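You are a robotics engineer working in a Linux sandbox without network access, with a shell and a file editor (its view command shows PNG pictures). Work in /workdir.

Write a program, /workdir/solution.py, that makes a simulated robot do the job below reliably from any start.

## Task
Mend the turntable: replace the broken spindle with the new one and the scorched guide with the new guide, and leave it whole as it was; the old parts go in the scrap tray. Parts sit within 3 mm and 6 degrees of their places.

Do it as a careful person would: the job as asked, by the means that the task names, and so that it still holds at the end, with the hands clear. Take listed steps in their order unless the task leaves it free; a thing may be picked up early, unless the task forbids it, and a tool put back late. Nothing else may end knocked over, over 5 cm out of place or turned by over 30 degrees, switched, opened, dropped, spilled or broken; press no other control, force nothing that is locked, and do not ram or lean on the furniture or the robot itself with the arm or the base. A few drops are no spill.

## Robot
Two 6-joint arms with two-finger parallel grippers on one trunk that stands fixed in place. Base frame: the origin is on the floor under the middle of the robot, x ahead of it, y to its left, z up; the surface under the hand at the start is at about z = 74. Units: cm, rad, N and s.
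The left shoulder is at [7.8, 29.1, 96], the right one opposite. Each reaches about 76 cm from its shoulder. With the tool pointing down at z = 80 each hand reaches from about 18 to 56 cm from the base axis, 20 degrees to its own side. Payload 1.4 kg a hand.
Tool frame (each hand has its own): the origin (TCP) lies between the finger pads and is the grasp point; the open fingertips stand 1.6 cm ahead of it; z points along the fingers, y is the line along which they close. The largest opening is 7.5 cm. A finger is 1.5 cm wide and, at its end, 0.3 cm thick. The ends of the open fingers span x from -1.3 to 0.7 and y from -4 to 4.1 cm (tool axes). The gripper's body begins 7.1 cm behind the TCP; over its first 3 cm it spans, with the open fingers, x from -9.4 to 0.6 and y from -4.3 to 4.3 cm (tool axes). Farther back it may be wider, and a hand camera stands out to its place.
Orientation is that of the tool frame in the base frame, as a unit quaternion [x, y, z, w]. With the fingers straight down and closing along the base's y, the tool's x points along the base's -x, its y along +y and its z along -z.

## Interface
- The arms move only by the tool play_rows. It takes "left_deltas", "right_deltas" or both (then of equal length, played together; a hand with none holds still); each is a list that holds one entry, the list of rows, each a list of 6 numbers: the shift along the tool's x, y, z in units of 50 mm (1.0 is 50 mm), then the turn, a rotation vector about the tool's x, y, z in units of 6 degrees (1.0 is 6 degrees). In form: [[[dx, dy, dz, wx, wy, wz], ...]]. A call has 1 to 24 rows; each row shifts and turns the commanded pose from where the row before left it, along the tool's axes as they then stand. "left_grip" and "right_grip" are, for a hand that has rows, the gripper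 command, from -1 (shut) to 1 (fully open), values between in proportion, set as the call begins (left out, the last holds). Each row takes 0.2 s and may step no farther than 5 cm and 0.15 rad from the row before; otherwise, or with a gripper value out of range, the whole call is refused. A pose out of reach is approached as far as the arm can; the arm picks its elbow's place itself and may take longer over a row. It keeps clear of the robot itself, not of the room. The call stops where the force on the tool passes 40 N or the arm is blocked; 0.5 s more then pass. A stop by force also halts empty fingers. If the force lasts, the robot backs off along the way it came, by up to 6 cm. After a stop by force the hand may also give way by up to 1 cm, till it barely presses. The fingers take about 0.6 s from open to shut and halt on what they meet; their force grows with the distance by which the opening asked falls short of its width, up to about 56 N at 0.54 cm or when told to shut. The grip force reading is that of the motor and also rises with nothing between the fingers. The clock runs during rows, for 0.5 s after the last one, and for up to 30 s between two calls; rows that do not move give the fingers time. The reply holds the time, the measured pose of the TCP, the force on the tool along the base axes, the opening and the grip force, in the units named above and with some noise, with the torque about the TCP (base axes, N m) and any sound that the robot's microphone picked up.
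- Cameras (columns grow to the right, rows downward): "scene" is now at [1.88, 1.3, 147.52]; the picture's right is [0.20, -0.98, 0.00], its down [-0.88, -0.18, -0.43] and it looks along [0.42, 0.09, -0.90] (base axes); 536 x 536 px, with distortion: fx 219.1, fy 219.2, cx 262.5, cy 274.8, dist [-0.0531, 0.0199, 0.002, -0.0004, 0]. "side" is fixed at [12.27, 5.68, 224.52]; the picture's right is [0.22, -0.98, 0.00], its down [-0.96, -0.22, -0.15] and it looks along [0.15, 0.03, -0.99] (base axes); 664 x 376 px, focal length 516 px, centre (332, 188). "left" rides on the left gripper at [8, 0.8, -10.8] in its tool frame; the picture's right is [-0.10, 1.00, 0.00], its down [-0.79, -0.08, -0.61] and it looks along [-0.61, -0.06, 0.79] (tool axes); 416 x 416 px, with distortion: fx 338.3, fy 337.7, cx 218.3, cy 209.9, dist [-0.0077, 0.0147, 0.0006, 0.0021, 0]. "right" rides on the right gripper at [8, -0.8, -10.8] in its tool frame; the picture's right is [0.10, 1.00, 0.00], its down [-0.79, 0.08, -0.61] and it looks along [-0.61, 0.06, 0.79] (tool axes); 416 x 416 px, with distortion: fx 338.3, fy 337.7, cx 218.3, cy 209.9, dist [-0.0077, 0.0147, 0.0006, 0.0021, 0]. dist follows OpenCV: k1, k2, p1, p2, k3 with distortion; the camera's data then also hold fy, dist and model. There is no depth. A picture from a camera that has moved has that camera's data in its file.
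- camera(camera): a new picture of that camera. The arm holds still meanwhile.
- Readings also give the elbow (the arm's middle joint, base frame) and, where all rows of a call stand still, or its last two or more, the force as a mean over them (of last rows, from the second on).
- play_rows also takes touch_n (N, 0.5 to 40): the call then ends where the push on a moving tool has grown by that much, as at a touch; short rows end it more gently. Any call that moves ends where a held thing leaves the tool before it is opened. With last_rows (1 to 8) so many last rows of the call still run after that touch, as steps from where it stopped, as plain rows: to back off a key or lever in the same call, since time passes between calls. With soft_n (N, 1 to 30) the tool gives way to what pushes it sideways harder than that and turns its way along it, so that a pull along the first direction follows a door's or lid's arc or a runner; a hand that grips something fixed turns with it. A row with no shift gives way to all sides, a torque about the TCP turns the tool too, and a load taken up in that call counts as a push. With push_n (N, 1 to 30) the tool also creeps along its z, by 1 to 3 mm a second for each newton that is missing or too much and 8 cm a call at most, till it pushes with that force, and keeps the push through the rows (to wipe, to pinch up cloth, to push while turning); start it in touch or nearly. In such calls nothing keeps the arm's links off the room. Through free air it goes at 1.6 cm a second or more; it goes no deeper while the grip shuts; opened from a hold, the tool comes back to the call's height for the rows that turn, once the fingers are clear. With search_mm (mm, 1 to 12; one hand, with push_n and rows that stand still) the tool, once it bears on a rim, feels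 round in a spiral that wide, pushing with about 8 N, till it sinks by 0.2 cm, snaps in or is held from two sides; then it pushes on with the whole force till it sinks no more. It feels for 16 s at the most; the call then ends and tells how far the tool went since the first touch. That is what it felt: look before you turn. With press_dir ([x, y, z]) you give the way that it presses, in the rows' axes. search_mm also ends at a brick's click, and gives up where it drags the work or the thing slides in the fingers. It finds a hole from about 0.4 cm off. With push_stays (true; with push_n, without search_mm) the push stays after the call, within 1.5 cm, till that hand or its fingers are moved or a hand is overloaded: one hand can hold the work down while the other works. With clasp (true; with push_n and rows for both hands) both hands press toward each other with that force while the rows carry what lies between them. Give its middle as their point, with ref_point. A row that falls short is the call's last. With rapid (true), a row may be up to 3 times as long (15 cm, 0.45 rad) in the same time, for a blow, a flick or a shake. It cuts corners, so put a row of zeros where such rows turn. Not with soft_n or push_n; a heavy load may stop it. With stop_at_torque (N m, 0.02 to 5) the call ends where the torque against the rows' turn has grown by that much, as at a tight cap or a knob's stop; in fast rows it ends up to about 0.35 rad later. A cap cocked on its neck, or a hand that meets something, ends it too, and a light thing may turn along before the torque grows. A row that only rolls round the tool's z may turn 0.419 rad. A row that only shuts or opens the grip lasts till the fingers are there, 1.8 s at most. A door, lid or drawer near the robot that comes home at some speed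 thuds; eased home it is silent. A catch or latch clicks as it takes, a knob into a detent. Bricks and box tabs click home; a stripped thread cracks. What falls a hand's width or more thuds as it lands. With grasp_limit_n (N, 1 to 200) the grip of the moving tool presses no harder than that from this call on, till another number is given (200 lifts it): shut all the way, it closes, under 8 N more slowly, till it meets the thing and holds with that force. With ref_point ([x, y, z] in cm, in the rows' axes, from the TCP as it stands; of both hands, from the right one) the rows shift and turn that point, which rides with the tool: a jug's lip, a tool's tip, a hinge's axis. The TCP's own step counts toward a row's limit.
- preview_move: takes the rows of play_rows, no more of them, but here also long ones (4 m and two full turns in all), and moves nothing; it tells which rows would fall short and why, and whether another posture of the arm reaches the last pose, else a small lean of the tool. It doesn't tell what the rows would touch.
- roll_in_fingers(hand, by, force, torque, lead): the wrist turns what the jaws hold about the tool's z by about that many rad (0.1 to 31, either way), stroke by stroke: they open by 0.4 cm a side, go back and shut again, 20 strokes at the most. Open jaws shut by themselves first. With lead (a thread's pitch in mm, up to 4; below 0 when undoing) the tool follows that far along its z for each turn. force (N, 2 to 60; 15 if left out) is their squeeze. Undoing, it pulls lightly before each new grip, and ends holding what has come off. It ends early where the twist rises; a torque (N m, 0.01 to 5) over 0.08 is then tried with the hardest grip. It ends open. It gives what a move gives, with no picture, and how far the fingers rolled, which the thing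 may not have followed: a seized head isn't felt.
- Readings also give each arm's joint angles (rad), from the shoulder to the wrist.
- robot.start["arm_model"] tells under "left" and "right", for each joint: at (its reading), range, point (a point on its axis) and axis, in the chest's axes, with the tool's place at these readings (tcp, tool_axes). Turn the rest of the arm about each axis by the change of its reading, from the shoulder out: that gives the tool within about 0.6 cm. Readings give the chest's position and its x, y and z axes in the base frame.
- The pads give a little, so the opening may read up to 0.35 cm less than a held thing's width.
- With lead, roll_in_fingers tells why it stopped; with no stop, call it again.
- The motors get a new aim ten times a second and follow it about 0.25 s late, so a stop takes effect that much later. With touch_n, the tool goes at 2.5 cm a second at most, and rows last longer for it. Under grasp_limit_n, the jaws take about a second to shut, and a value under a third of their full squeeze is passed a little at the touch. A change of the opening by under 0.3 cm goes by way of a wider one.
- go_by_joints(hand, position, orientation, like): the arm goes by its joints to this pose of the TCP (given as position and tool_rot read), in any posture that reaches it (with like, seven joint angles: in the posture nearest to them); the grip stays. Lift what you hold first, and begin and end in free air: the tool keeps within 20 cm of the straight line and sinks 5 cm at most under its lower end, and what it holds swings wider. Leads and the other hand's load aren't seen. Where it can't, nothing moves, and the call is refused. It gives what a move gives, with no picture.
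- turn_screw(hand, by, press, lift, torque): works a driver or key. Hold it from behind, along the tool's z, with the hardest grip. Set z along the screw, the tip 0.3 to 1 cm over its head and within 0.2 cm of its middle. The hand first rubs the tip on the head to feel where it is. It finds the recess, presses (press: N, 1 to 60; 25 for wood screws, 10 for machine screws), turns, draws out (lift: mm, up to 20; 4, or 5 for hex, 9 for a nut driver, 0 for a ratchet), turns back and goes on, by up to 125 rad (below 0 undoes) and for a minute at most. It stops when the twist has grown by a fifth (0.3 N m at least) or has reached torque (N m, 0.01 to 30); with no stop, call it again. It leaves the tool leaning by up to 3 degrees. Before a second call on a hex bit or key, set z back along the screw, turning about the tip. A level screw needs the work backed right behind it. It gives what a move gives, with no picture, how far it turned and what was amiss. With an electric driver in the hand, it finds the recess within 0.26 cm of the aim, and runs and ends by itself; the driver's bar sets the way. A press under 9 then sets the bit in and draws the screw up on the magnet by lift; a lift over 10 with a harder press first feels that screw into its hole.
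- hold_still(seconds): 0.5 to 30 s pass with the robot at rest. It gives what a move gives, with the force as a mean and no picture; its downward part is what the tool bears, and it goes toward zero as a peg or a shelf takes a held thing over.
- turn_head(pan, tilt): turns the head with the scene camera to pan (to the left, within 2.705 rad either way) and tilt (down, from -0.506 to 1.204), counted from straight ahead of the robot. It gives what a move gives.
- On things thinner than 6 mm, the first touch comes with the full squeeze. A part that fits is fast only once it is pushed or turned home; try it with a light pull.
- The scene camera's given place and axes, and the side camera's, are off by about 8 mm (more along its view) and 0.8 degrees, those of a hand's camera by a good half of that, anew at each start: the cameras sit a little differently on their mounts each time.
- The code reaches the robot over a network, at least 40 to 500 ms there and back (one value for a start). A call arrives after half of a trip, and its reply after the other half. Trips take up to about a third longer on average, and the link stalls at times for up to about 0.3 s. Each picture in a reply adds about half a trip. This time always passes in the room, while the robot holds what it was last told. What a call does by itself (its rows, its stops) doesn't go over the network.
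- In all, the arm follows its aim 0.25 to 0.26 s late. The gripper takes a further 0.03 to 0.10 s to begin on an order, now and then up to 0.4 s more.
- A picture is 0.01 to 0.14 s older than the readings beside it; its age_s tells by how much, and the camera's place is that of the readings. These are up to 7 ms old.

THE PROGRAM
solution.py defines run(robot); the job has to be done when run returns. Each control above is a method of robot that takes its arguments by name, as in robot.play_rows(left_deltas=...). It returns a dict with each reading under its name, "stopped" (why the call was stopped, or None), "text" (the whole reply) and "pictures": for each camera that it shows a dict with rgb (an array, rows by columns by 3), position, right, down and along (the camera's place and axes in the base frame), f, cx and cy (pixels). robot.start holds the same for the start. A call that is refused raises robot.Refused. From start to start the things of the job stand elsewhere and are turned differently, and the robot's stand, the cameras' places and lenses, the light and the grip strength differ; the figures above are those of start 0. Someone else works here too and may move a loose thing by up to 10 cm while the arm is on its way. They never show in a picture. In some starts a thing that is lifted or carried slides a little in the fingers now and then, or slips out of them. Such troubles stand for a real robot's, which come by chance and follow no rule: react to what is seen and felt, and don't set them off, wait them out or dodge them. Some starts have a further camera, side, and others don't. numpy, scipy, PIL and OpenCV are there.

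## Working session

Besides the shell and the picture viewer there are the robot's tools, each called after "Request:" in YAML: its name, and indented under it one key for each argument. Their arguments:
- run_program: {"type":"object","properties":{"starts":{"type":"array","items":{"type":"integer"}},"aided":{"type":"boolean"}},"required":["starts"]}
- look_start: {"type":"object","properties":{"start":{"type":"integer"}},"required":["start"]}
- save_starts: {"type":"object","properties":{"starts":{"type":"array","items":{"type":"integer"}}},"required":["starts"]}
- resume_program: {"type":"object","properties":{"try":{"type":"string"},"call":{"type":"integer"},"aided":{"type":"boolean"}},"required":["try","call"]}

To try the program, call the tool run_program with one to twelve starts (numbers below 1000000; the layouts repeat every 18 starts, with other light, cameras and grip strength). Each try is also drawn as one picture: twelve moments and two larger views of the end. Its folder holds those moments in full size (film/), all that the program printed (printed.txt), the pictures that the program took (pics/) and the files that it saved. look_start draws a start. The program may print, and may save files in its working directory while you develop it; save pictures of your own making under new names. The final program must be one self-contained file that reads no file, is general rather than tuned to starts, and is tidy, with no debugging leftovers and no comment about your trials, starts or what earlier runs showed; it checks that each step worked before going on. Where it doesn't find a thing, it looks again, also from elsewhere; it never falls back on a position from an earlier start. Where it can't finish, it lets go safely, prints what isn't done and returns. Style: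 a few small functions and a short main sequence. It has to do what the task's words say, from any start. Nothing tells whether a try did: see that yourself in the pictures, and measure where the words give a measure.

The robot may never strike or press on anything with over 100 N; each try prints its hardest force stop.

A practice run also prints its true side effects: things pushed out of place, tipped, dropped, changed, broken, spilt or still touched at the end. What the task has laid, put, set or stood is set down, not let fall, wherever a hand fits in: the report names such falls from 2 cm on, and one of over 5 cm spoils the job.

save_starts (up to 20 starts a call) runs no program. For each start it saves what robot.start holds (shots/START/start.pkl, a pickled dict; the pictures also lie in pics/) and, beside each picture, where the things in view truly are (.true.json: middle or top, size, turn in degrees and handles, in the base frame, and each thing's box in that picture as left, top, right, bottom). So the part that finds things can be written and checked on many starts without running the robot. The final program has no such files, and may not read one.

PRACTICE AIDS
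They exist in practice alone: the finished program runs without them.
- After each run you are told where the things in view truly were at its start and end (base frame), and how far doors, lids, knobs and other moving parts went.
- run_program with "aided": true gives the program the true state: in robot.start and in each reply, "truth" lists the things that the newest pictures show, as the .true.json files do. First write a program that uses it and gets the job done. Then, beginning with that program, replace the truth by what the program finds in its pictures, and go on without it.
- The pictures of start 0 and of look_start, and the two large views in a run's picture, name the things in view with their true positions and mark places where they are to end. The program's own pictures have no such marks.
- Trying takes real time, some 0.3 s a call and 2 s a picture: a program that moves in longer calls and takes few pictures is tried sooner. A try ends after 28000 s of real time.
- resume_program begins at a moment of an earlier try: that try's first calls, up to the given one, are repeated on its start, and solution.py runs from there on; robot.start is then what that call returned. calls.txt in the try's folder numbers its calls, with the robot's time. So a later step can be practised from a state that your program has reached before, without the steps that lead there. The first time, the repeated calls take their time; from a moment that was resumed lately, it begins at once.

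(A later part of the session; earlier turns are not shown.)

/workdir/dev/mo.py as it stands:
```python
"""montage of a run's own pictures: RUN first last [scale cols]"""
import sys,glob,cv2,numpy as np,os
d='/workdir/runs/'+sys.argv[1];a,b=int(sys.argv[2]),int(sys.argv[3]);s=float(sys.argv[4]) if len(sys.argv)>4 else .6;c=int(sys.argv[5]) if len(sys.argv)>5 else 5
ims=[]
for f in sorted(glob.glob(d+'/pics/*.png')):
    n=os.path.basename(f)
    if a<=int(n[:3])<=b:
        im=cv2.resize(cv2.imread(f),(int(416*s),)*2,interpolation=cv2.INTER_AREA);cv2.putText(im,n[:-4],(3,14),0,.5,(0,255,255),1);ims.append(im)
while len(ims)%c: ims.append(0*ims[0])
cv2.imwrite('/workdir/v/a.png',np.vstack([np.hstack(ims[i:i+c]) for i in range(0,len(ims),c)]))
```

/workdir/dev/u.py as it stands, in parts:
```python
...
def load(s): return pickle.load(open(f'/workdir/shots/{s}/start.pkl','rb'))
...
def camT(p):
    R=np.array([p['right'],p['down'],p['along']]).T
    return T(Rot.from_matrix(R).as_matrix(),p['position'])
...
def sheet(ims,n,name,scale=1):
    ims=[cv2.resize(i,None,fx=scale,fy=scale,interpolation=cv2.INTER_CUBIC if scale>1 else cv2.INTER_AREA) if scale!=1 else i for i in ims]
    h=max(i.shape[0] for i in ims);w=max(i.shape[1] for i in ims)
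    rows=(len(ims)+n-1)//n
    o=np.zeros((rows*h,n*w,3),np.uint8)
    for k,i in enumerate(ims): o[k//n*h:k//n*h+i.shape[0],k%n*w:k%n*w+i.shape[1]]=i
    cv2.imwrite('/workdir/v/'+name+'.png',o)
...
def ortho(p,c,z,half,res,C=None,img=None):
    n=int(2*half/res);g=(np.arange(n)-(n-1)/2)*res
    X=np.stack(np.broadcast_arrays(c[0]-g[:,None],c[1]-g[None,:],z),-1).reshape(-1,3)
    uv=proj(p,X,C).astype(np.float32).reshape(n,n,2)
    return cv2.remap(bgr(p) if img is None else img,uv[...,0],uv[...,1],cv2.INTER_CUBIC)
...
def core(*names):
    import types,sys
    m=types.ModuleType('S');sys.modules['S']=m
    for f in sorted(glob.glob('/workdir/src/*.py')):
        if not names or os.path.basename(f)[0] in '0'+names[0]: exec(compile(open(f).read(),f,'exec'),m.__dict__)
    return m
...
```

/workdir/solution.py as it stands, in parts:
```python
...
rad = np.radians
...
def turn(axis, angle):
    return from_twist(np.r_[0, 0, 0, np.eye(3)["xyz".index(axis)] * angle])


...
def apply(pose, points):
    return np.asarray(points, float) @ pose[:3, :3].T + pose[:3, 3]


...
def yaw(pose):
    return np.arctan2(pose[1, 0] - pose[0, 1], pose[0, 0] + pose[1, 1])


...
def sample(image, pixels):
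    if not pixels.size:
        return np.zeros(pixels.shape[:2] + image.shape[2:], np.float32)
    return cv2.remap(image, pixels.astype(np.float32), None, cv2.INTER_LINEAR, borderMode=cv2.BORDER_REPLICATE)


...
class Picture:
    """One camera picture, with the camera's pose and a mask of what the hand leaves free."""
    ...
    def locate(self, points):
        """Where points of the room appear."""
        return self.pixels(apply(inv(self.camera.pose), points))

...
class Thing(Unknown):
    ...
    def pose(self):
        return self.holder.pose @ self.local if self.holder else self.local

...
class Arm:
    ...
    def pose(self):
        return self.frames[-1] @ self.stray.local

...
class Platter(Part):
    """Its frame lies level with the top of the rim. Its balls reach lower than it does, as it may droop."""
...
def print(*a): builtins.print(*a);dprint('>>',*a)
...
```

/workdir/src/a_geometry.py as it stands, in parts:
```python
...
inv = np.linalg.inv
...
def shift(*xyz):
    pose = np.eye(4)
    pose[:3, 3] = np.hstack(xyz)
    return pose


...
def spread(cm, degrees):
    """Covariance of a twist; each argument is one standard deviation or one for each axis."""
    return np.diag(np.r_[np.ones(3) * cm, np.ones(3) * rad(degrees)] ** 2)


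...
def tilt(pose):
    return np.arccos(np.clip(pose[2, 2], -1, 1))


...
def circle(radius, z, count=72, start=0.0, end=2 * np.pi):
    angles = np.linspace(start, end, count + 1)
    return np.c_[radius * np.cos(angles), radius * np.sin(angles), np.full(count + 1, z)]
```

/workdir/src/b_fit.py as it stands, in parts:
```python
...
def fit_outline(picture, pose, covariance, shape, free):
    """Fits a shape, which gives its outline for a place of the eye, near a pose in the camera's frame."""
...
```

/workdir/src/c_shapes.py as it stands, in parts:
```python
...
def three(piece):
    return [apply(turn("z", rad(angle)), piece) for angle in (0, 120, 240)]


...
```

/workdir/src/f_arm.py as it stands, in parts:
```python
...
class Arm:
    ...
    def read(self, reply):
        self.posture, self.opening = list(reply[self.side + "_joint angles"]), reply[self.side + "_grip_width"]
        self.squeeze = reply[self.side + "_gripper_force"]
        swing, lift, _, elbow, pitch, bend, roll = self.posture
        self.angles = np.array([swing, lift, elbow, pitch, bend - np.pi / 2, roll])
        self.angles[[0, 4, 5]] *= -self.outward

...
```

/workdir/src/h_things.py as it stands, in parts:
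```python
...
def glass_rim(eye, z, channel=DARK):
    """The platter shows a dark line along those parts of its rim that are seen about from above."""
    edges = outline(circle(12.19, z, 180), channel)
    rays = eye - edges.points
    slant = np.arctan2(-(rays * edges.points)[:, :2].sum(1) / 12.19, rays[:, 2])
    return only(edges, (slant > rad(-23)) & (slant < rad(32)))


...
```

Request:
run_program:
  starts: [310027,310035]
  aided: true

```text
start 310027: the program ran to its end; ended at 708 s after 329 calls; force stops 0; side effects: none; picture: runs/096_start310027/film.png
truly, at the start (base frame, cm): new guide middle [42.5, 39.4, 74.7], turned -57.0 degrees; glass platter middle [43.0, 8.0, 81.1], turned -90.0 degrees; new spindle middle [26.0, -16.7, 75.4], turned 6.0 degrees; scrap top [49.5, -24.0, 74.4], turned -90.0 degrees; drilled block middle [31.5, -17.0, 74.8], turned -90.0 degrees; third new guide wheel middle [34.5, 39.0, 74.7], turned to -0.0 degrees (shut 0.0, open 360.0); scrap tray middle [49.5, -24.0, 75.5], turned -90.0 degrees
truly, at the end (base frame, cm): new guide middle [42.9, 8.0, 79.2], turned -40.0 degrees; glass platter middle [42.8, 8.0, 81.1], turned -88.0 degrees; new spindle middle [43.0, 7.8, 79.0], turned -89.0 degrees; broken spindle middle [50.3, -24.2, 75.8], turned -88.0 degrees; scorched guide middle [50.2, -24.1, 75.1], turned -45.0 degrees; scrap top [49.5, -24.0, 74.4], turned -90.0 degrees; third scorched guide wheel middle [42.5, -26.1, 75.1], turned to -17.5 degrees (shut 0.0, open 360.0); drilled block middle [31.5, -17.0, 74.8], turned -90.0 degrees; scrap tray middle [49.5, -24.0, 75.5], turned -90.0 degrees; first scorched guide wheel middle [55.9, -29.7, 75.1], turned to 11.6 degrees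 (shut 0.0, open 360.0); second scorched guide wheel middle [52.4, -16.3, 75.1], turned to -11.4 degrees (shut 0.0, open 360.0)
truly, parts that move: third new guide wheel turns from 0 (shut) to 360 (open) degrees: -0 at the start, -0.1 to -0 on the way, -0.1 at the end; first new guide wheel turns from 0 (shut) to 360 (open) degrees: 0 at the start, 0 to 2.1 on the way, 2.1 at the end; second new guide wheel turns from 0 (shut) to 360 (open) degrees: -0 at the start, -0.6 to -0 on the way, -0.6 at the end; third scorched guide wheel turns from 0 (shut) to 360 (open) degrees: -15.1 at the start, -17.7 to -15.1 on the way, -17.5 at the end; first scorched guide wheel turns from 0 (shut) to 360 (open) degrees: 4.2 at the start, 4.2 to 11.8 on the way, 11.6 at the end; second scorched guide wheel turns from 0 (shut) to 360 (open) degrees: -6.6 at the start, -11.4 to -6.6 on the way, -11.4 at the end

start 310035: the program ran to its end; ended at 685 s after 369 calls; force stops 0; side effects: none; picture: runs/096_start310035/film.png
truly, at the start (base frame, cm): new guide middle [42.5, 36.9, 74.7], turned -68.0 degrees; glass platter middle [43.0, 3.0, 81.1], turned -90.0 degrees; new spindle middle [28.1, -14.2, 75.4], turned -11.0 degrees; scrap top [49.5, -29.0, 74.4], turned -90.0 degrees; drilled block middle [31.5, -22.0, 74.8], turned -90.0 degrees; first new guide wheel middle [45.5, 29.4, 74.7], turned to -0.0 degrees (shut 0.0, open 360.0); third new guide wheel middle [34.6, 38.0, 74.7], turned to -0.0 degrees (shut 0.0, open 360.0); scrap tray middle [49.5, -29.0, 75.5], turned -90.0 degrees
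truly, at the end (base frame, cm): new guide middle [43.0, 3.2, 79.2], turned -39.0 degrees; glass platter middle [42.9, 3.0, 81.1], turned -89.0 degrees; new spindle middle [43.0, 2.8, 79.0], turned -90.0 degrees; broken spindle middle [50.3, -29.6, 75.8], turned -93.0 degrees; scorched guide middle [50.0, -28.8, 75.1], turned -45.0 degrees; scrap top [49.5, -29.0, 74.4], turned -90.0 degrees; third scorched guide wheel middle [42.3, -30.9, 75.1], turned to 3.1 degrees (shut 0.0, open 360.0); drilled block middle [31.5, -22.0, 74.8], turned -90.0 degrees; scrap tray middle [49.5, -29.0, 75.5], turned -90.0 degrees; first scorched guide wheel middle [55.7, -34.4, 75.1], turned to -1.3 degrees (shut 0.0, open 360.0); second scorched guide wheel middle [52.1, -21.0, 75.1], turned to -19.1 degrees (shut 0.0, open 360.0)
truly, parts that move: first new guide wheel turns from 0 (shut) to 360 (open) degrees: -0 at the start, -2.6 to -0 on the way, -0 at the end; third new guide wheel turns from 0 (shut) to 360 (open) degrees: -0 at the start, -0 to 1.9 on the way, 1.8 at the end; second new guide wheel turns from 0 (shut) to 360 (open) degrees: -0 at the start, -1.6 to -0 on the way, -1.3 at the end; third scorched guide wheel turns from 0 (shut) to 360 (open) degrees: 2.5 at the start, 2.5 to 3.1 on the way, 3.1 at the end; first scorched guide wheel turns from 0 (shut) to 360 (open) degrees: -2.3 at the start, -2.3 to -1.3 on the way, -1.3 at the end; second scorched guide wheel turns from 0 (shut) to 360 (open) degrees: -18.5 at the start, -19.9 to -18.5 on the way, -19.1 at the end
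```

```bash
cd /workdir/dev && cp ../dev/final_094.py ../solution.py && sed -n 40,80p u.py; cat > lg.py <<'E'
from u import *
import sys,types
S=core();rad=np.radians
D=pickle.load(open('lugs.pkl','rb'))
def pic(x):
    p=S.Picture(x['shot'],types.SimpleNamespace(pose=x['cam']));p.free=np.unpackbits(x['free']).reshape(416,416).astype(np.float32);return p
angles=rad(np.arange(-60,60))
def old(p,pose):
    spots=np.array([S.apply(pose@S.turn('z',a),S.Platter.lugs) for a in angles]);px=p.locate(spots)
    pale=S.sample(p.channels[S.PALE],px);seen=S.sample(p.free,px)>.99
    marks=np.clip(pale/np.median(pale),.9,1.2).mean(1)
    return np.degrees(angles[marks.argmax()]),marks.max()-np.median(marks),seen.mean()
if __name__=='__main__':
    R=[]
    for x in D:
        a,m,s=old(pic(x),x['pose']);e=(np.degrees(S.yaw(x['pose']))+a-90-x['yaw']+60)%120-60
        R.append((e,m,s,a))
    R=np.array(R);print(np.percentile(abs(R[:,0]),[50,90,99,100]),np.percentile(R[:,1],[0,1,10,50]),np.percentile(R[:,2],[0,1,5,10,50]))
    for x,r in zip(D,R):
        if abs(r[0])>3 or r[2]<1 or r[1]<.02: print(x['run'],x['n'],r)
E
python lg.py
```

```text
    return cv2.remap(bgr(p) if img is None else img,uv[...,0],uv[...,1],cv2.INTER_CUBIC)
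ALL=sorted(int(x) for x in os.listdir('/workdir/shots'))
def core(*names):
    import types,sys
    m=types.ModuleType('S');sys.modules['S']=m
    for f in sorted(glob.glob('/workdir/src/*.py')):
        if not names or os.path.basename(f)[0] in '0'+names[0]: exec(compile(open(f).read(),f,'exec'),m.__dict__)
    return m
def draw(pic,items,k=2,im=None):
    if im is None: im=cv2.resize(pic.rgb[...,::-1].clip(0,255).astype(np.uint8),None,fx=k,fy=k,interpolation=cv2.INTER_CUBIC)
    for pose,pts,col in items:
        for u,v in pic.pixels(pts@pose[:3,:3].T+pose[:3,3]):
            if abs(u)<2000 and abs(v)<2000: cv2.circle(im,(int(round(((u+.5)*k-.5)*8)),int(round(((v+.5)*k-.5)*8))),8,col,-1,cv2.LINE_AA,3)
    return im
[ 1.061  2.906  4.989 48.059] [0.007 0.023 0.036 0.053] [0.724 0.783 1.    1.    1.   ]
040_start1 523 [5.309 0.035 1.    3.   ]
040_start6 624 [2.075 0.058 0.923 2.   ]
040_start6 780 [1.081 0.025 0.737 1.   ]
043_start22 254 [-0.147  0.071  0.789  0.   ]
043_start22 355 [2.016 0.074 0.724 2.   ]
043_start22 404 [ 1.016  0.086  0.774 -1.   ]
043_start27 340 [0.371 0.082 0.89  1.   ]
043_start34 72 [5.652 0.034 1.    7.   ]
043_start34 228 [4.652 0.037 1.    2.   ]
044_start37 73 [4.557 0.033 1.    5.   ]
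044_start37 186 [ 3.557  0.035  1.    -1.   ]
044_start37 228 [4.557 0.038 1.    1.   ]
044_start42 312 [3.309 0.035 1.    1.   ]
044_start43 191 [3.174 0.05  1.    1.   ]
044_start45 366 [ 0.075  0.068  0.888 -1.   ]
044_start46 246 [3.095 0.052 1.    2.   ]
044_start47 71 [3.068 0.049 1.    5.   ]
044_start49 69 [-1.196  0.041  0.844 -3.   ]
045_start103 240 [4.785 0.045 1.    3.   ]
045_start104 105 [3.625 0.056 1.    6.   ]
045_start108 227 [3.212 0.043 1.    2.   ]
045_start110 73 [3.925 0.04  1.    5.   ]
045_start64 386 [3.173 0.045 1.    6.   ]
045_start64 396 [3.173 0.042 1.    0.   ]
045_start64 444 [3.172 0.044 1.    0.   ]
046_start118 73 [3.047 0.047 1.    5.   ]
046_start118 223 [3.047 0.053 1.    0.   ]
047_start126 292 [3.514 0.029 1.    5.   ]
047_start127 468 [3.004 0.047 1.    3.   ]
047_start128 238 [48.059  0.007  0.79  48.   ]
047_start129 79 [3.214 0.072 1.    4.   ]
047_start129 243 [3.214 0.05  1.    3.   ]
```

```bash
cd /workdir && ls runs/095_start310035/pics | grep png | head -34 | tr '\n' ' '; python dev/mo.py 095_start310035 9 135 0.6 6; sed -n 1,200p src/f_arm.py
```

```text
000_left.png 000_right.png 000_scene.png 000_side.png 002_left.png 004_right.png 009_left.png 015_right.png 018_right.png 022_right.png 026_right.png 030_right.png 032_right.png 038_left.png 041_left.png 045_left.png 049_left.png 054_right.png 057_left.png 061_left.png 084_right.png 087_left.png 091_left.png 094_left.png 143_left.png 146_right.png 149_right.png 153_right.png 157_right.png 162_right.png 168_right.png 173_right.png 181_right.png 184_right.png # ---------------------------------------------------------------- one arm

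STIFFNESS = np.array([80.0, 80.0, 80.0, 11.0, 10.0, 10.0])
FRICTION = np.array([3.6, 4.5, 3.6, 9.5, 10.0, 9.5]) / 1000
UNREAD_SAG = rad([0.0, 0.04, 0.0, 0.34, 0.6, 0.6])
PLAY = rad([0.1, 0.0, 0.0, 0.0, 0.0, 0.1])
FULL_OPENING = 7.5
NO_LOAD = (np.zeros(3), 0.0)
STILL = [[0.0] * 6] * 2


def sweep(start, goal, step):
    """Tool poses seen from the shoulder: round the shoulder, tipping no more than start and goal differ."""
    first, last = joint_angles(start), joint_angles(goal)
    swing = wrap(heading(goal[:3, 3]) - heading(start[:3, 3]))
    spin = last[0] - first[0] - last[5] + first[5]
    spin += wrap(yaw(goal @ inv(start)) - spin)
    unswung, unspun = apply(turn("z", -swing), goal[:3, 3]), turn("z", -spin) @ goal
    count = int(np.ceil(max(norm(goal[:3, 3] - start[:3, 3]), 28 * np.abs(last - first).max(), 1e-6) / step))
    poses = []
    for share in np.arange(1, count + 1) / count:
        poses.append(turn("z", share * spin) @ between(start, unspun, share))
        poses[-1][:3, 3] = apply(turn("z", share * swing), start[:3, 3] + share * (unswung - start[:3, 3]))
    return poses


def chord(start, goal, bow):
    """A sweep along the straight line, bowed ahead by so much."""
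    poses = sweep(start, goal, 9.0)
    for share, pose in zip(np.linspace(0, 1, len(poses) + 1)[1:], poses):
        pose[:3, 3] = start[:3, 3] + share * (goal[:3, 3] - start[:3, 3]) + [bow * np.sin(np.pi * share), 0, 0]
    return poses


def rows_between(start, goal, pace=1.0):
    twist = to_twist(inv(start) @ goal)
    count = int(np.ceil(max(norm(twist[:3]) / 4.8, norm(twist[3:]) / 0.145, 1e-6) / pace))
    moves = Rotation.from_rotvec(-np.outer(np.arange(count) / count, twist[3:])).apply(twist[:3])
    return [(np.r_[move / 5, twist[3:] / rad(6)] / count).round(6).tolist() for move in moves]


class Arm:
    """Moves the tool to true poses: it allows for the joints' friction, sag and false readings."""

    def __init__(self, robot, belief, side):
        self.robot, self.side = robot, side
        self.outward = np.sign(SHOULDERS[side][1])
        lean = np.r_[0, 0, -0.15, rad([-0.38 * self.outward, -0.83, 0])]
        self.shoulder = Unknown(belief, shift(SHOULDERS[side]) @ from_twist(lean), spread([0.5, 0.4, 0.3], 0.3))
        self.offsets = Unknown(belief, np.eye(4), np.diag(rad([0.7, 0.9, 0.7, 1.8, 1.5, 2.8]) ** 2))
        self.offsets.value[:] = rad([0, 0.55, 0.15, 0, 0, 0])
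        self.stray = Unknown(belief, np.eye(4), spread(0.1, 0.2))
        self.slack, self.trim, self.load, self.last_sound = np.zeros(6), np.zeros(6), NO_LOAD, (0.0, "")
        self.read(robot.start)
        self.command, self.stopped = joint_frames(self.angles)[-1], False
        self.mount = inv(shift(SHOULDERS[side]) @ self.command) @ Picture(robot.start["pictures"][side]).pose
        self.camera = Thing(belief, "camera")
        self.camera.put(self.pose @ self.mount, spread([0.28, 0.28, 0.55], 0.45), self)
        self.fingers = Thing(belief, "fingers")
        self.fingers.put(self.pose, spread(0.01, 0.05), self)

    def read(self, reply):
        self.posture, self.opening = list(reply[self.side + "_joint angles"]), reply[self.side + "_grip_width"]
        self.squeeze = reply[self.side + "_gripper_force"]
        swing, lift, _, elbow, pitch, bend, roll = self.posture
        self.angles = np.array([swing, lift, elbow, pitch, bend - np.pi / 2, roll])
        self.angles[[0, 4, 5]] *= -self.outward

    def note(self, reply):
        before = self.angles
        self.read(reply)
        for sound in re.findall("snap|pop", str(reply.get("heard"))):
            self.last_sound = (reply["t"], sound)
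        keep = np.exp(-norm(self.angles - before) / 0.8)
        self.stray.loosen((1 - keep ** 2) * spread(0.1, 0.2), keep)
        self.slack = np.clip(self.slack + before - self.angles, -PLAY, PLAY)

    def torques(self, angles):
        """Joint torques from the arm's own weight and from its load."""
        frames = joint_frames(angles)
        return own_torques(frames), weight_torques(frames, apply(frames[-1], self.load[0]), self.load[1])

    def unread(self, angles):
        return self.offsets.value + self.slack + UNREAD_SAG * sum(self.torques(angles))

    @property
    def frames(self):
        return self.shoulder.local @ joint_frames(self.angles + self.unread(self.angles))

    @property
    def pose(self):
        return self.frames[-1] @ self.stray.local

    def slopes(self):
        return (self.shoulder.columns(adjoint(self.shoulder.local)) + self.stray.columns(adjoint(self.pose))
                + self.offsets.columns(joint_twists(self.frames)))

    def from_shoulder(self, pose):
        return inv(self.shoulder.local) @ pose @ inv(self.stray.local)

    def in_room(self, tool):
        return self.shoulder.local @ tool @ self.stray.local

    def path(self, stations, step):
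        """The poses that the tool passes on its way through the stations."""
        tools = [self.from_shoulder(pose) for pose in stations]
        return [self.in_room(tool) for start, goal in zip(tools, tools[1:]) for tool in sweep(start, goal, step)]

    def room(self, pose):
        """How far the joints stay from their limits at this pose."""
        return joint_room(joint_angles(self.from_shoulder(pose)) - self.offsets.value)

    def swung(self, pose, height):
        """The pose as the shoulder's lifting joint alone would bring it to this height."""
        joint = self.frames[1]
        for _ in range(2):
            rise = np.cross(joint[:3, 1], pose[:3, 3] - joint[:3, 3])[2]
            pose = joint @ turn("y", (height - pose[2, 3]) / rise) @ inv(joint) @ pose
        return pose

    def nudged(self, pose, point):
        """The pose as the three large joints alone would bring it to a point near by."""
        twists = adjoint(inv(pose)) @ joint_twists(self.frames)[:, :3]
        return pose @ from_twist(twists @ np.linalg.solve(twists[:3], apply(inv(pose), point)))

    def call(self, rows, **options):
        try:
            reply = self.robot.play_rows(**{self.side + "_deltas": [rows]}, **options)
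        except self.robot.Refused:
            return False
        self.note(reply)
        return not reply["stopped"] and "out of reach" not in reply["text"]

    def play(self, rows, **options):
        """Plays rows; tells whether they all ran to their end."""
        if all(self.call(rows[first:first + 24], **options) for first in range(0, len(rows), 24)):
            return True
        self.call(STILL)
        if self.opening < 0.1 or not self.load[1]:
            self.load, self.trim = NO_LOAD, np.zeros(6)
        self.command, self.stopped = joint_frames(self.holding_aim(self.angles))[-1], True
        return False

    def restate(self):
        """A stop leaves the robot's commanded pose known only roughly; this sets it anew."""
        with suppress(self.robot.Refused):
            reply = self.robot.go_by_joints(
                hand=self.side, position=(self.command[:3, 3] + SHOULDERS[self.side]).tolist(),
                orientation=Rotation.from_matrix(self.command[:3, :3]).as_quat().tolist(), like=self.posture)
            self.note(reply)
            self.stopped = bool(reply["stopped"])

    def holding_aim(self, angles):
        own, load = self.torques(angles)
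        return angles + self.trim - (load + 0.03 * own) / STIFFNESS

    def move(self, *goals, step=2.5, press=None, **options):
        """Goes through the goals; with press (N) it ends bearing down on whatever it meets."""
        if self.stopped:
            self.restate()
        aims, before, lead = [], self.angles, np.zeros(6)
        for tool in map(self.from_shoulder, self.path([self.pose, *goals], step)):
            angles = joint_angles(tool)
            angles = angles - self.unread(angles)
            lead, before = np.clip(lead + (angles - before) / 0.003, -1, 1), angles
            rest = self.holding_aim(angles)
            aims.append(rest + lead * (FRICTION + PLAY + 0.15 * np.abs(sum(self.torques(angles))) / STIFFNESS))
        if press is None:
            aims += [aims[-1], aims[-1], rest]
        else:
            push = weight_torques(joint_frames(angles), tool[:3, 3], press) / STIFFNESS
            aims += list(aims[-1] + np.outer(np.linspace(0, 1, 3 + int(abs(press))), push))
        commands = [joint_frames(within_range(aim))[-1] for aim in aims]
        rows = sum(map(rows_between, commands, commands[1:]), rows_between(self.command, commands[0], 0.2))
        self.command = commands[-1]
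        done = self.play(rows, **options)
        if done and press is None and joint_room(angles) > 0.03:
            error = np.clip(angles - self.angles, -0.04, 0.04)
            self.trim = np.clip(self.trim + 0.8 * error - 0.55 * np.clip(error, -0.01, 0.01), -0.08, 0.08)
        return done

    def settle(self, goal, cm=0.15, degrees=1.0, tries=4, step=1.0):
        for _ in range(tries):
            if near(self.pose, goal, cm, degrees):
                return True
            self.move(goal, step=step)
        return False

    def grip(self, opening, force=200):
        self.play(STILL, grasp_limit_n=force, **{self.side + "_grip": 2 * opening / FULL_OPENING - 1})

    def look(self):
        self.play(STILL[:1])
        self.stray.loosen(spread(0.05, 0.05))
        return Picture(self.robot.camera(camera=self.side)["pictures"][self.side], self.camera)
```

View /workdir/v/a.png

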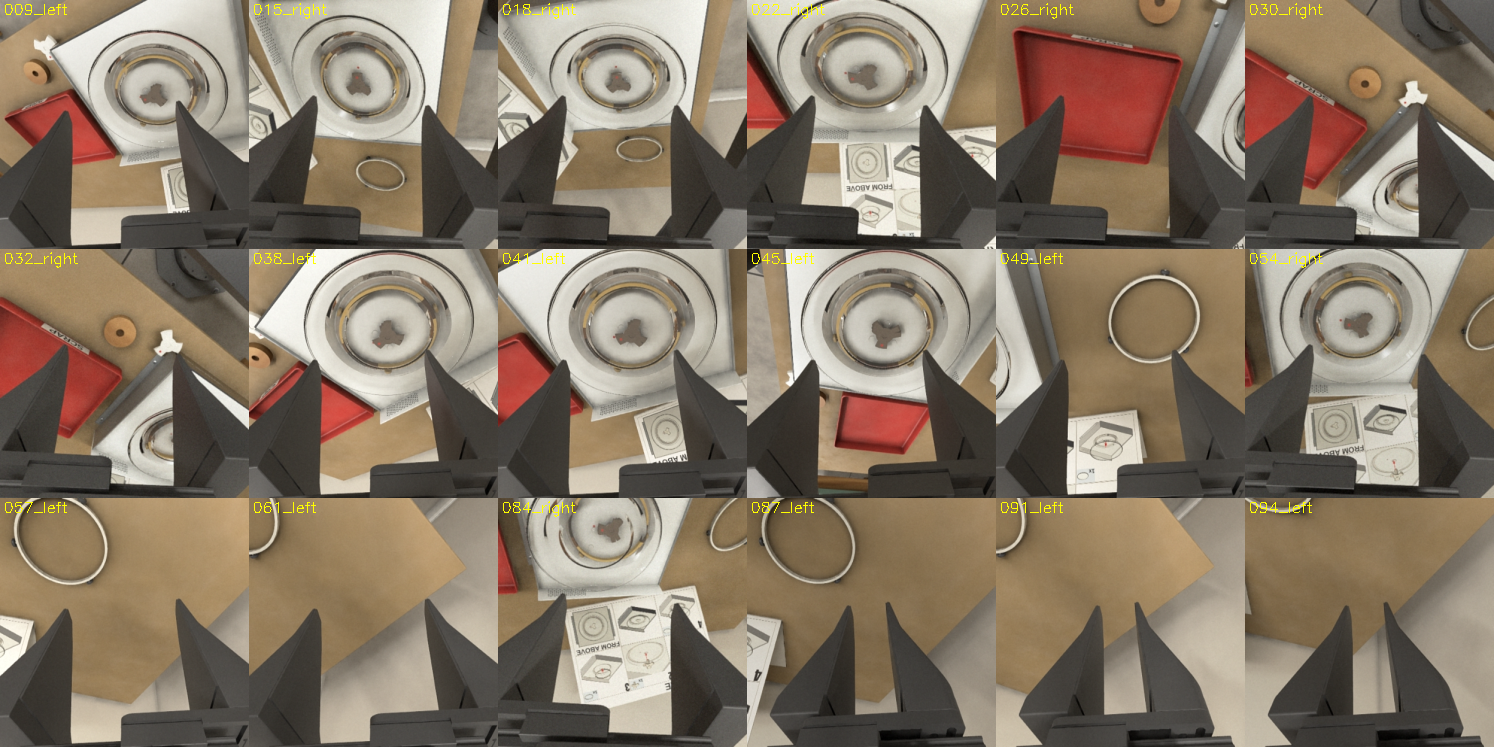

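```bash
cd /workdir/dev && cat > mkds.py <<'E'
from u import *
G=[];Lg=[]
for d in sorted(glob.glob('/workdir/runs/0[6-9]*/log.pkl')):
    try: L=pickle.load(open(d,'rb'))
    except Exception as e: continue
    if L[0][2]['t']>1: continue
    O=L[0][2].get('obs',[]);run=d.split('/')[-2]
    first=next((o['n'] for o in O if o['name']=='glass platter'),0)
    for o in O:
        if not o['ok'] or L[o['n']][0]!='camera': continue
        shot=list(L[o['n']][2]['pictures'].items())[0]
        x=dict(run=run,n=o['n'],side=shot[0],shot=shot[1],cam=o['cam'],pose=o['pose'],free=o['free'])
        if o['name']=='base' and o['n']<=first and not (G and G[-1]['run']==run and G[-1]['n']==o['n']): G.append(x)
        if o['name']=='glass platter' and o['pose'][2,3]<78:
            tr={t['name']:t for t in L[o['n']][2].get('truth',[])}.get('glass platter')
            if tr: x['yaw']=tr['yaw'];Lg.append(x)
print(len(G),len({x['run'] for x in G}),len(Lg))
pickle.dump(G,open('thru.pkl','wb'));pickle.dump(Lg,open('lugs2.pkl','wb'))
ims=[]
for x in G[::len(G)//12][:12]:
    ims.append(ortho(x['shot'],x['pose'][:3,3],79.6,10.5,.06,x['cam']))
sheet(ims,4,'a')
E
time python mkds.py; nproc
```

```text
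441 63 166
2
real	0m12.978s
user	0m2.457s
sys	0m2.275s
```

View /workdir/v/a.png

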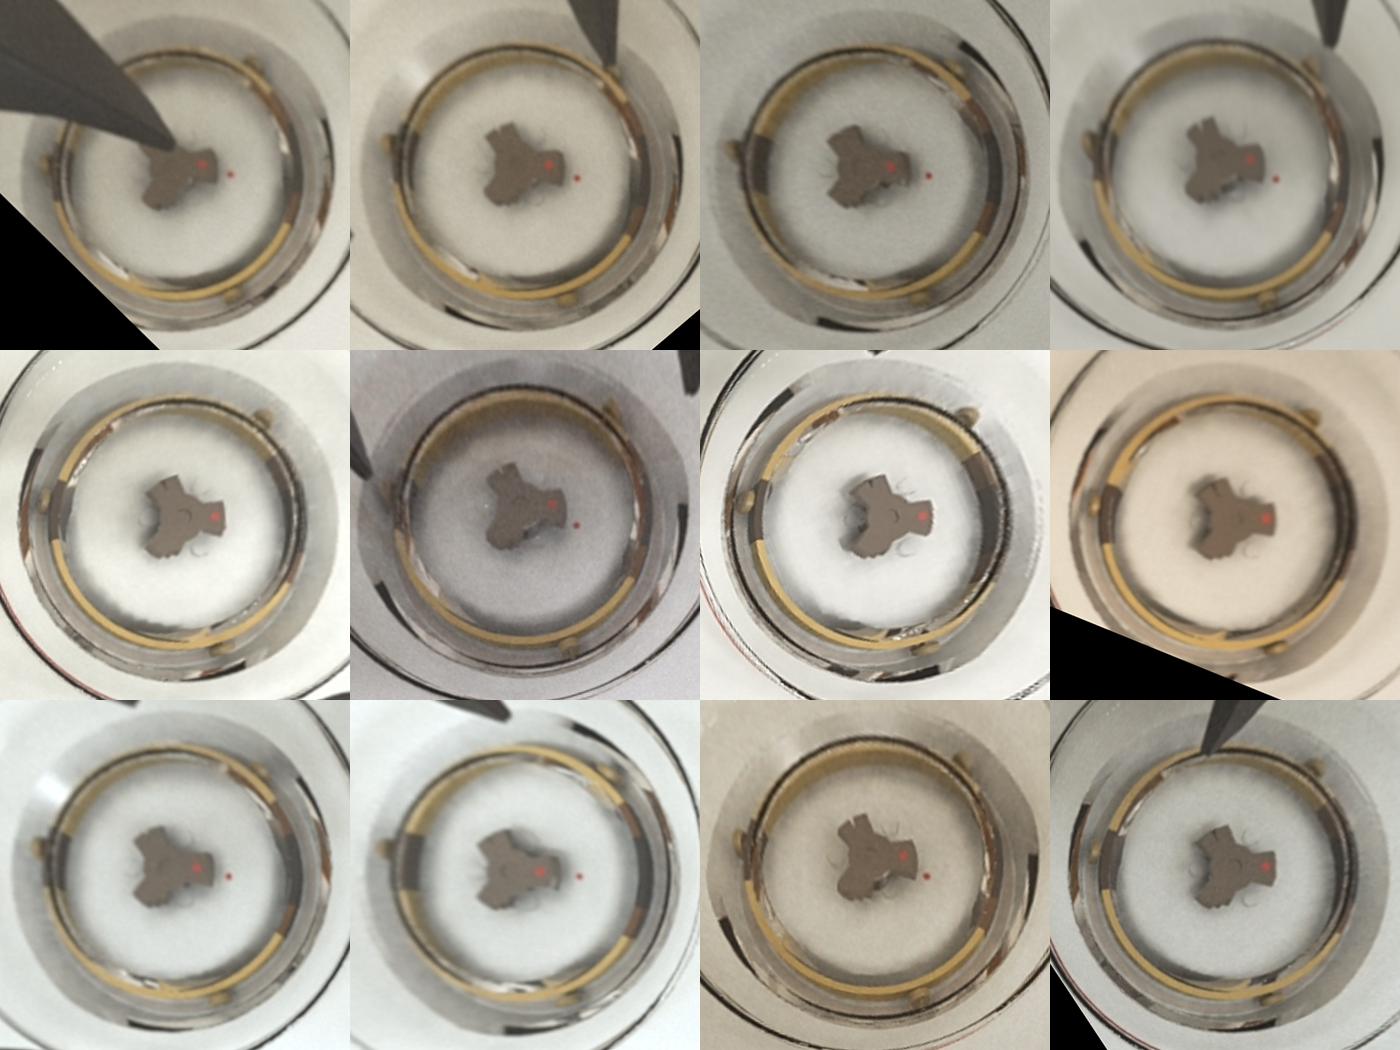

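```bash
cd /workdir/dev && cat > lg2.py <<'E'
from lg import *
import collections
G=pickle.load(open('thru.pkl','rb'))
A=np.degrees(angles)
def scan(p,pose,spot,channel):
    pts=np.concatenate(S.three(spot));px=p.locate(np.array([S.apply(pose@S.turn('z',a),pts) for a in angles]))
    v=S.sample(p.channels[channel],px);seen=S.sample(p.free,px)>.99
    return v,seen
P=[pic(x) for x in G]
for r,z,s in [(8.1,.5,.3),(8.3,.5,.3),(8.1,1,.3),(8.3,1,.3),(8.2,1.2,.3),(8.2,1.0,.2),(8.2,1.0,.4)]:
    M=collections.defaultdict(list);E=[]
    for x,p in zip(G,P):
        v,seen=scan(p,x['pose'],np.r_[S.circle(s/2,z,6),S.circle(s,z,12)]+[r,0,0],S.WARM)
        m=np.where(seen,v-np.median(v[seen]),0).mean(1) if seen.any() else np.zeros(120)
        M[x['run']].append(m);E.append(A[m.argmax()]+40)
    T=np.array([A[np.sum(m,0).argmax()]+40 for m in M.values()]);Md=np.array([np.median(A[np.argmax(m,1)])+40 for m in M.values()])
    pk=np.array([(np.mean(m,0).max()-np.median(np.mean(m,0)),np.mean(m,0)[abs(A+40)>10].max()-np.median(np.mean(m,0))) for m in M.values()])
    print(r,z,s,'single',np.percentile(E,[0,2,10,50,90,98,100]),'sum',np.percentile(T,[0,10,50,90,100]),'med',np.percentile(Md,[0,50,100]),'peak',pk[:,0].min().round(3),'other',pk[:,1].max().round(3))
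E
time python lg2.py
```

```text
bash: 22694 Killed                     python lg2.py

real	0m53.640s
user	0m2.302s
sys	0m11.241s
```

```bash
cd /workdir/dev && cat > lg3.py <<'E'
from lg import *
D=D+pickle.load(open('lugs2.pkl','rb'))
A=np.degrees(angles)
# the picture of the try that ended 10 degrees off
f='/workdir/runs/095_start310027/pics/263_left';shot=json.load(open(f+'.json'));shot['rgb']=cv2.imread(f+'.png')[...,::-1]
C=camT(shot);p=S.Picture(shot,types.SimpleNamespace(pose=C));dark=cv2.dilate((cv2.GaussianBlur(p.rgb[...,0],(0,0),2)<95).astype(np.uint8),np.ones((7,7)));dark[:160]=0;p.free*=1-dark
ray=C[:3,:3]@[(208-218.3)/338,(168-209.9)/338,1];c=C[:3,3]+ray*(76.3-C[2,3])/ray[2]
fit=S.fit_outline(p,inv(C)@S.shift(c),S.spread(1.5,3),lambda e:S.glass_rim(e,0),p.free);print('rim',fit.share,fit.count,(C@fit.pose)[:3,3],np.degrees(S.tilt(C@fit.pose)))
BAD=(p,C@fit.pose)
def new(p,pose,offs,z=0):
    best=None
    for o in offs:
        px=p.locate(np.array([S.apply(pose@S.shift(*o,z)@S.turn('z',a),S.Platter.lugs) for a in angles]))
        pale=S.sample(p.channels[S.PALE],px);seen=S.sample(p.free,px)>.99
        marks=np.where(seen,np.clip(pale/np.median(pale[seen]),.9,1.2),1).mean(1)
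        r=(A[marks.argmax()],marks.max()-np.median(marks),seen.mean(),*o)
        if best is None or r[1]>best[1]: best=r
    return best
import itertools
grid=list(itertools.product([-.2,0,.2],repeat=2))
print('bad old',old(*BAD),'masked',new(*BAD,[(0,0)]),'grid',new(*BAD,grid),new(*BAD,list(itertools.product(np.arange(-.6,.61,.1),repeat=2))))
P=[pic(x) for x in D]
for name,f in [('old',old),('mask',lambda p,q:new(p,q,[(0,0)])),('z+.2',lambda p,q:new(p,q,[(0,0)],.2)),('z-.2',lambda p,q:new(p,q,[(0,0)],-.2)),('grid',lambda p,q:new(p,q,grid))]:
    R=[]
    for x,p in zip(D,P):
        r=f(p,x['pose']);R.append(((np.degrees(S.yaw(x['pose']))+r[0]-90-x['yaw']+60)%120-60,*r))
    R=np.array(R);full=R[:,3]>.97
    print(name,len(R),full.sum(),'err',np.percentile(R[full,0],[0,1,10,50,90,99,100]),'peak',np.percentile(R[full,2],[0,1,10,50]),'hidden',np.sort(abs(R[~full,0]))[-3:])
E
time python lg3.py
```

```text
bash: 22714 Killed                     python lg3.py

real	1m10.067s
user	0m3.085s
sys	0m29.662s
```

```bash
cd /workdir/dev && python - <<'E'
s=open('lg2.py').read().replace("P=[pic(x) for x in G]\n","").replace("for x,p in zip(G,P):","for x,p in zip(G,map(pic,G)):");open('lg2.py','w').write(s)
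s=open('lg3.py').read().replace("P=[pic(x) for x in D]\n","").replace("for x,p in zip(D,P):","for x,p in zip(D,map(pic,D)):");open('lg3.py','w').write(s)
E
export OMP_NUM_THREADS=1 OPENBLAS_NUM_THREADS=1; (timeout 250 python lg2.py > o1.txt 2>&1 &  timeout 250 python lg3.py > o2.txt 2>&1; wait); cat o1.txt o2.txt
```

```text
8.1 0.5 0.3 single [-2. -1. -1.  0.  1.  1.  2.] sum [-1.  0.  0.  0.  1.] med [-1.  0.  1.] peak 0.066 other 0.009
8.3 0.5 0.3 single [-2. -1. -1.  0.  1.  1.  3.] sum [-1.  0.  0.  0.  1.] med [-1.  0.  0.] peak 0.061 other 0.008
8.1 1 0.3 single [-2. -1. -1.  0.  0.  1.  2.] sum [0. 0. 0. 0. 0.] med [0. 0. 0.] peak 0.087 other 0.007
8.3 1 0.3 single [-2. -1. -1.  0.  0.  1.  3.] sum [0. 0. 0. 0. 0.] med [0. 0. 0.] peak 0.062 other 0.006
8.2 1.2 0.3 single [-1. -1.  0.  0.  0.  1.  2.] sum [0. 0. 0. 0. 0.] med [0. 0. 0.] peak 0.071 other 0.006
8.2 1.0 0.2 single [-3. -2. -1.  0.  1.  2.  3.] sum [0. 0. 0. 0. 1.] med [-1.  0.  1.] peak 0.083 other 0.006
8.2 1.0 0.4 single [-2. -1.  0.  0.  0.  1.  2.] sum [0. 0. 0. 0. 0.] med [0. 0. 0.] peak 0.069 other 0.006
rim 1.0 77 [50.527 63.959 76.997] 1.9569280890942253
bad old (np.float64(29.999999999999996), np.float32(0.04092461), np.float64(0.7606837606837606)) masked (np.float64(17.0), np.float32(0.028232634), np.float64(0.7606837606837606), 0, 0) grid (np.float64(21.0), np.float32(0.036924005), np.float64(0.7699786324786325), 0.2, 0.2) (np.float64(20.0), np.float32(0.038142562), np.float64(0.7368589743589744), np.float64(0.2999999999999998), np.float64(0.09999999999999987))
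old 428 416 err [-2.914 -1.929 -0.358  0.958  3.082  8.583 52.739] peak [0.003 0.013 0.036 0.053] hidden [ 2.075  3.697 48.059]
mask 428 416 err [-2.914 -1.929 -0.358  0.958  3.082  8.583 52.739] peak [0.003 0.013 0.036 0.053] hidden [3.075 3.081 4.804]
z+.2 428 416 err [-3.486 -2.056 -0.867  0.727  2.062  4.719  7.732] peak [0.003 0.015 0.039 0.056] hidden [1.804 2.149 3.016]
z-.2 428 416 err [-5.265 -2.986 -0.22   1.823  5.173  9.735 53.739] peak [0.004 0.009 0.032 0.047] hidden [4.075 4.697 5.081]
grid 428 416 err [-2.914 -1.9   -0.878  0.698  1.877  3.615  4.732] peak [0.007 0.018 0.039 0.057] hidden [1.657 2.075 2.149]
```

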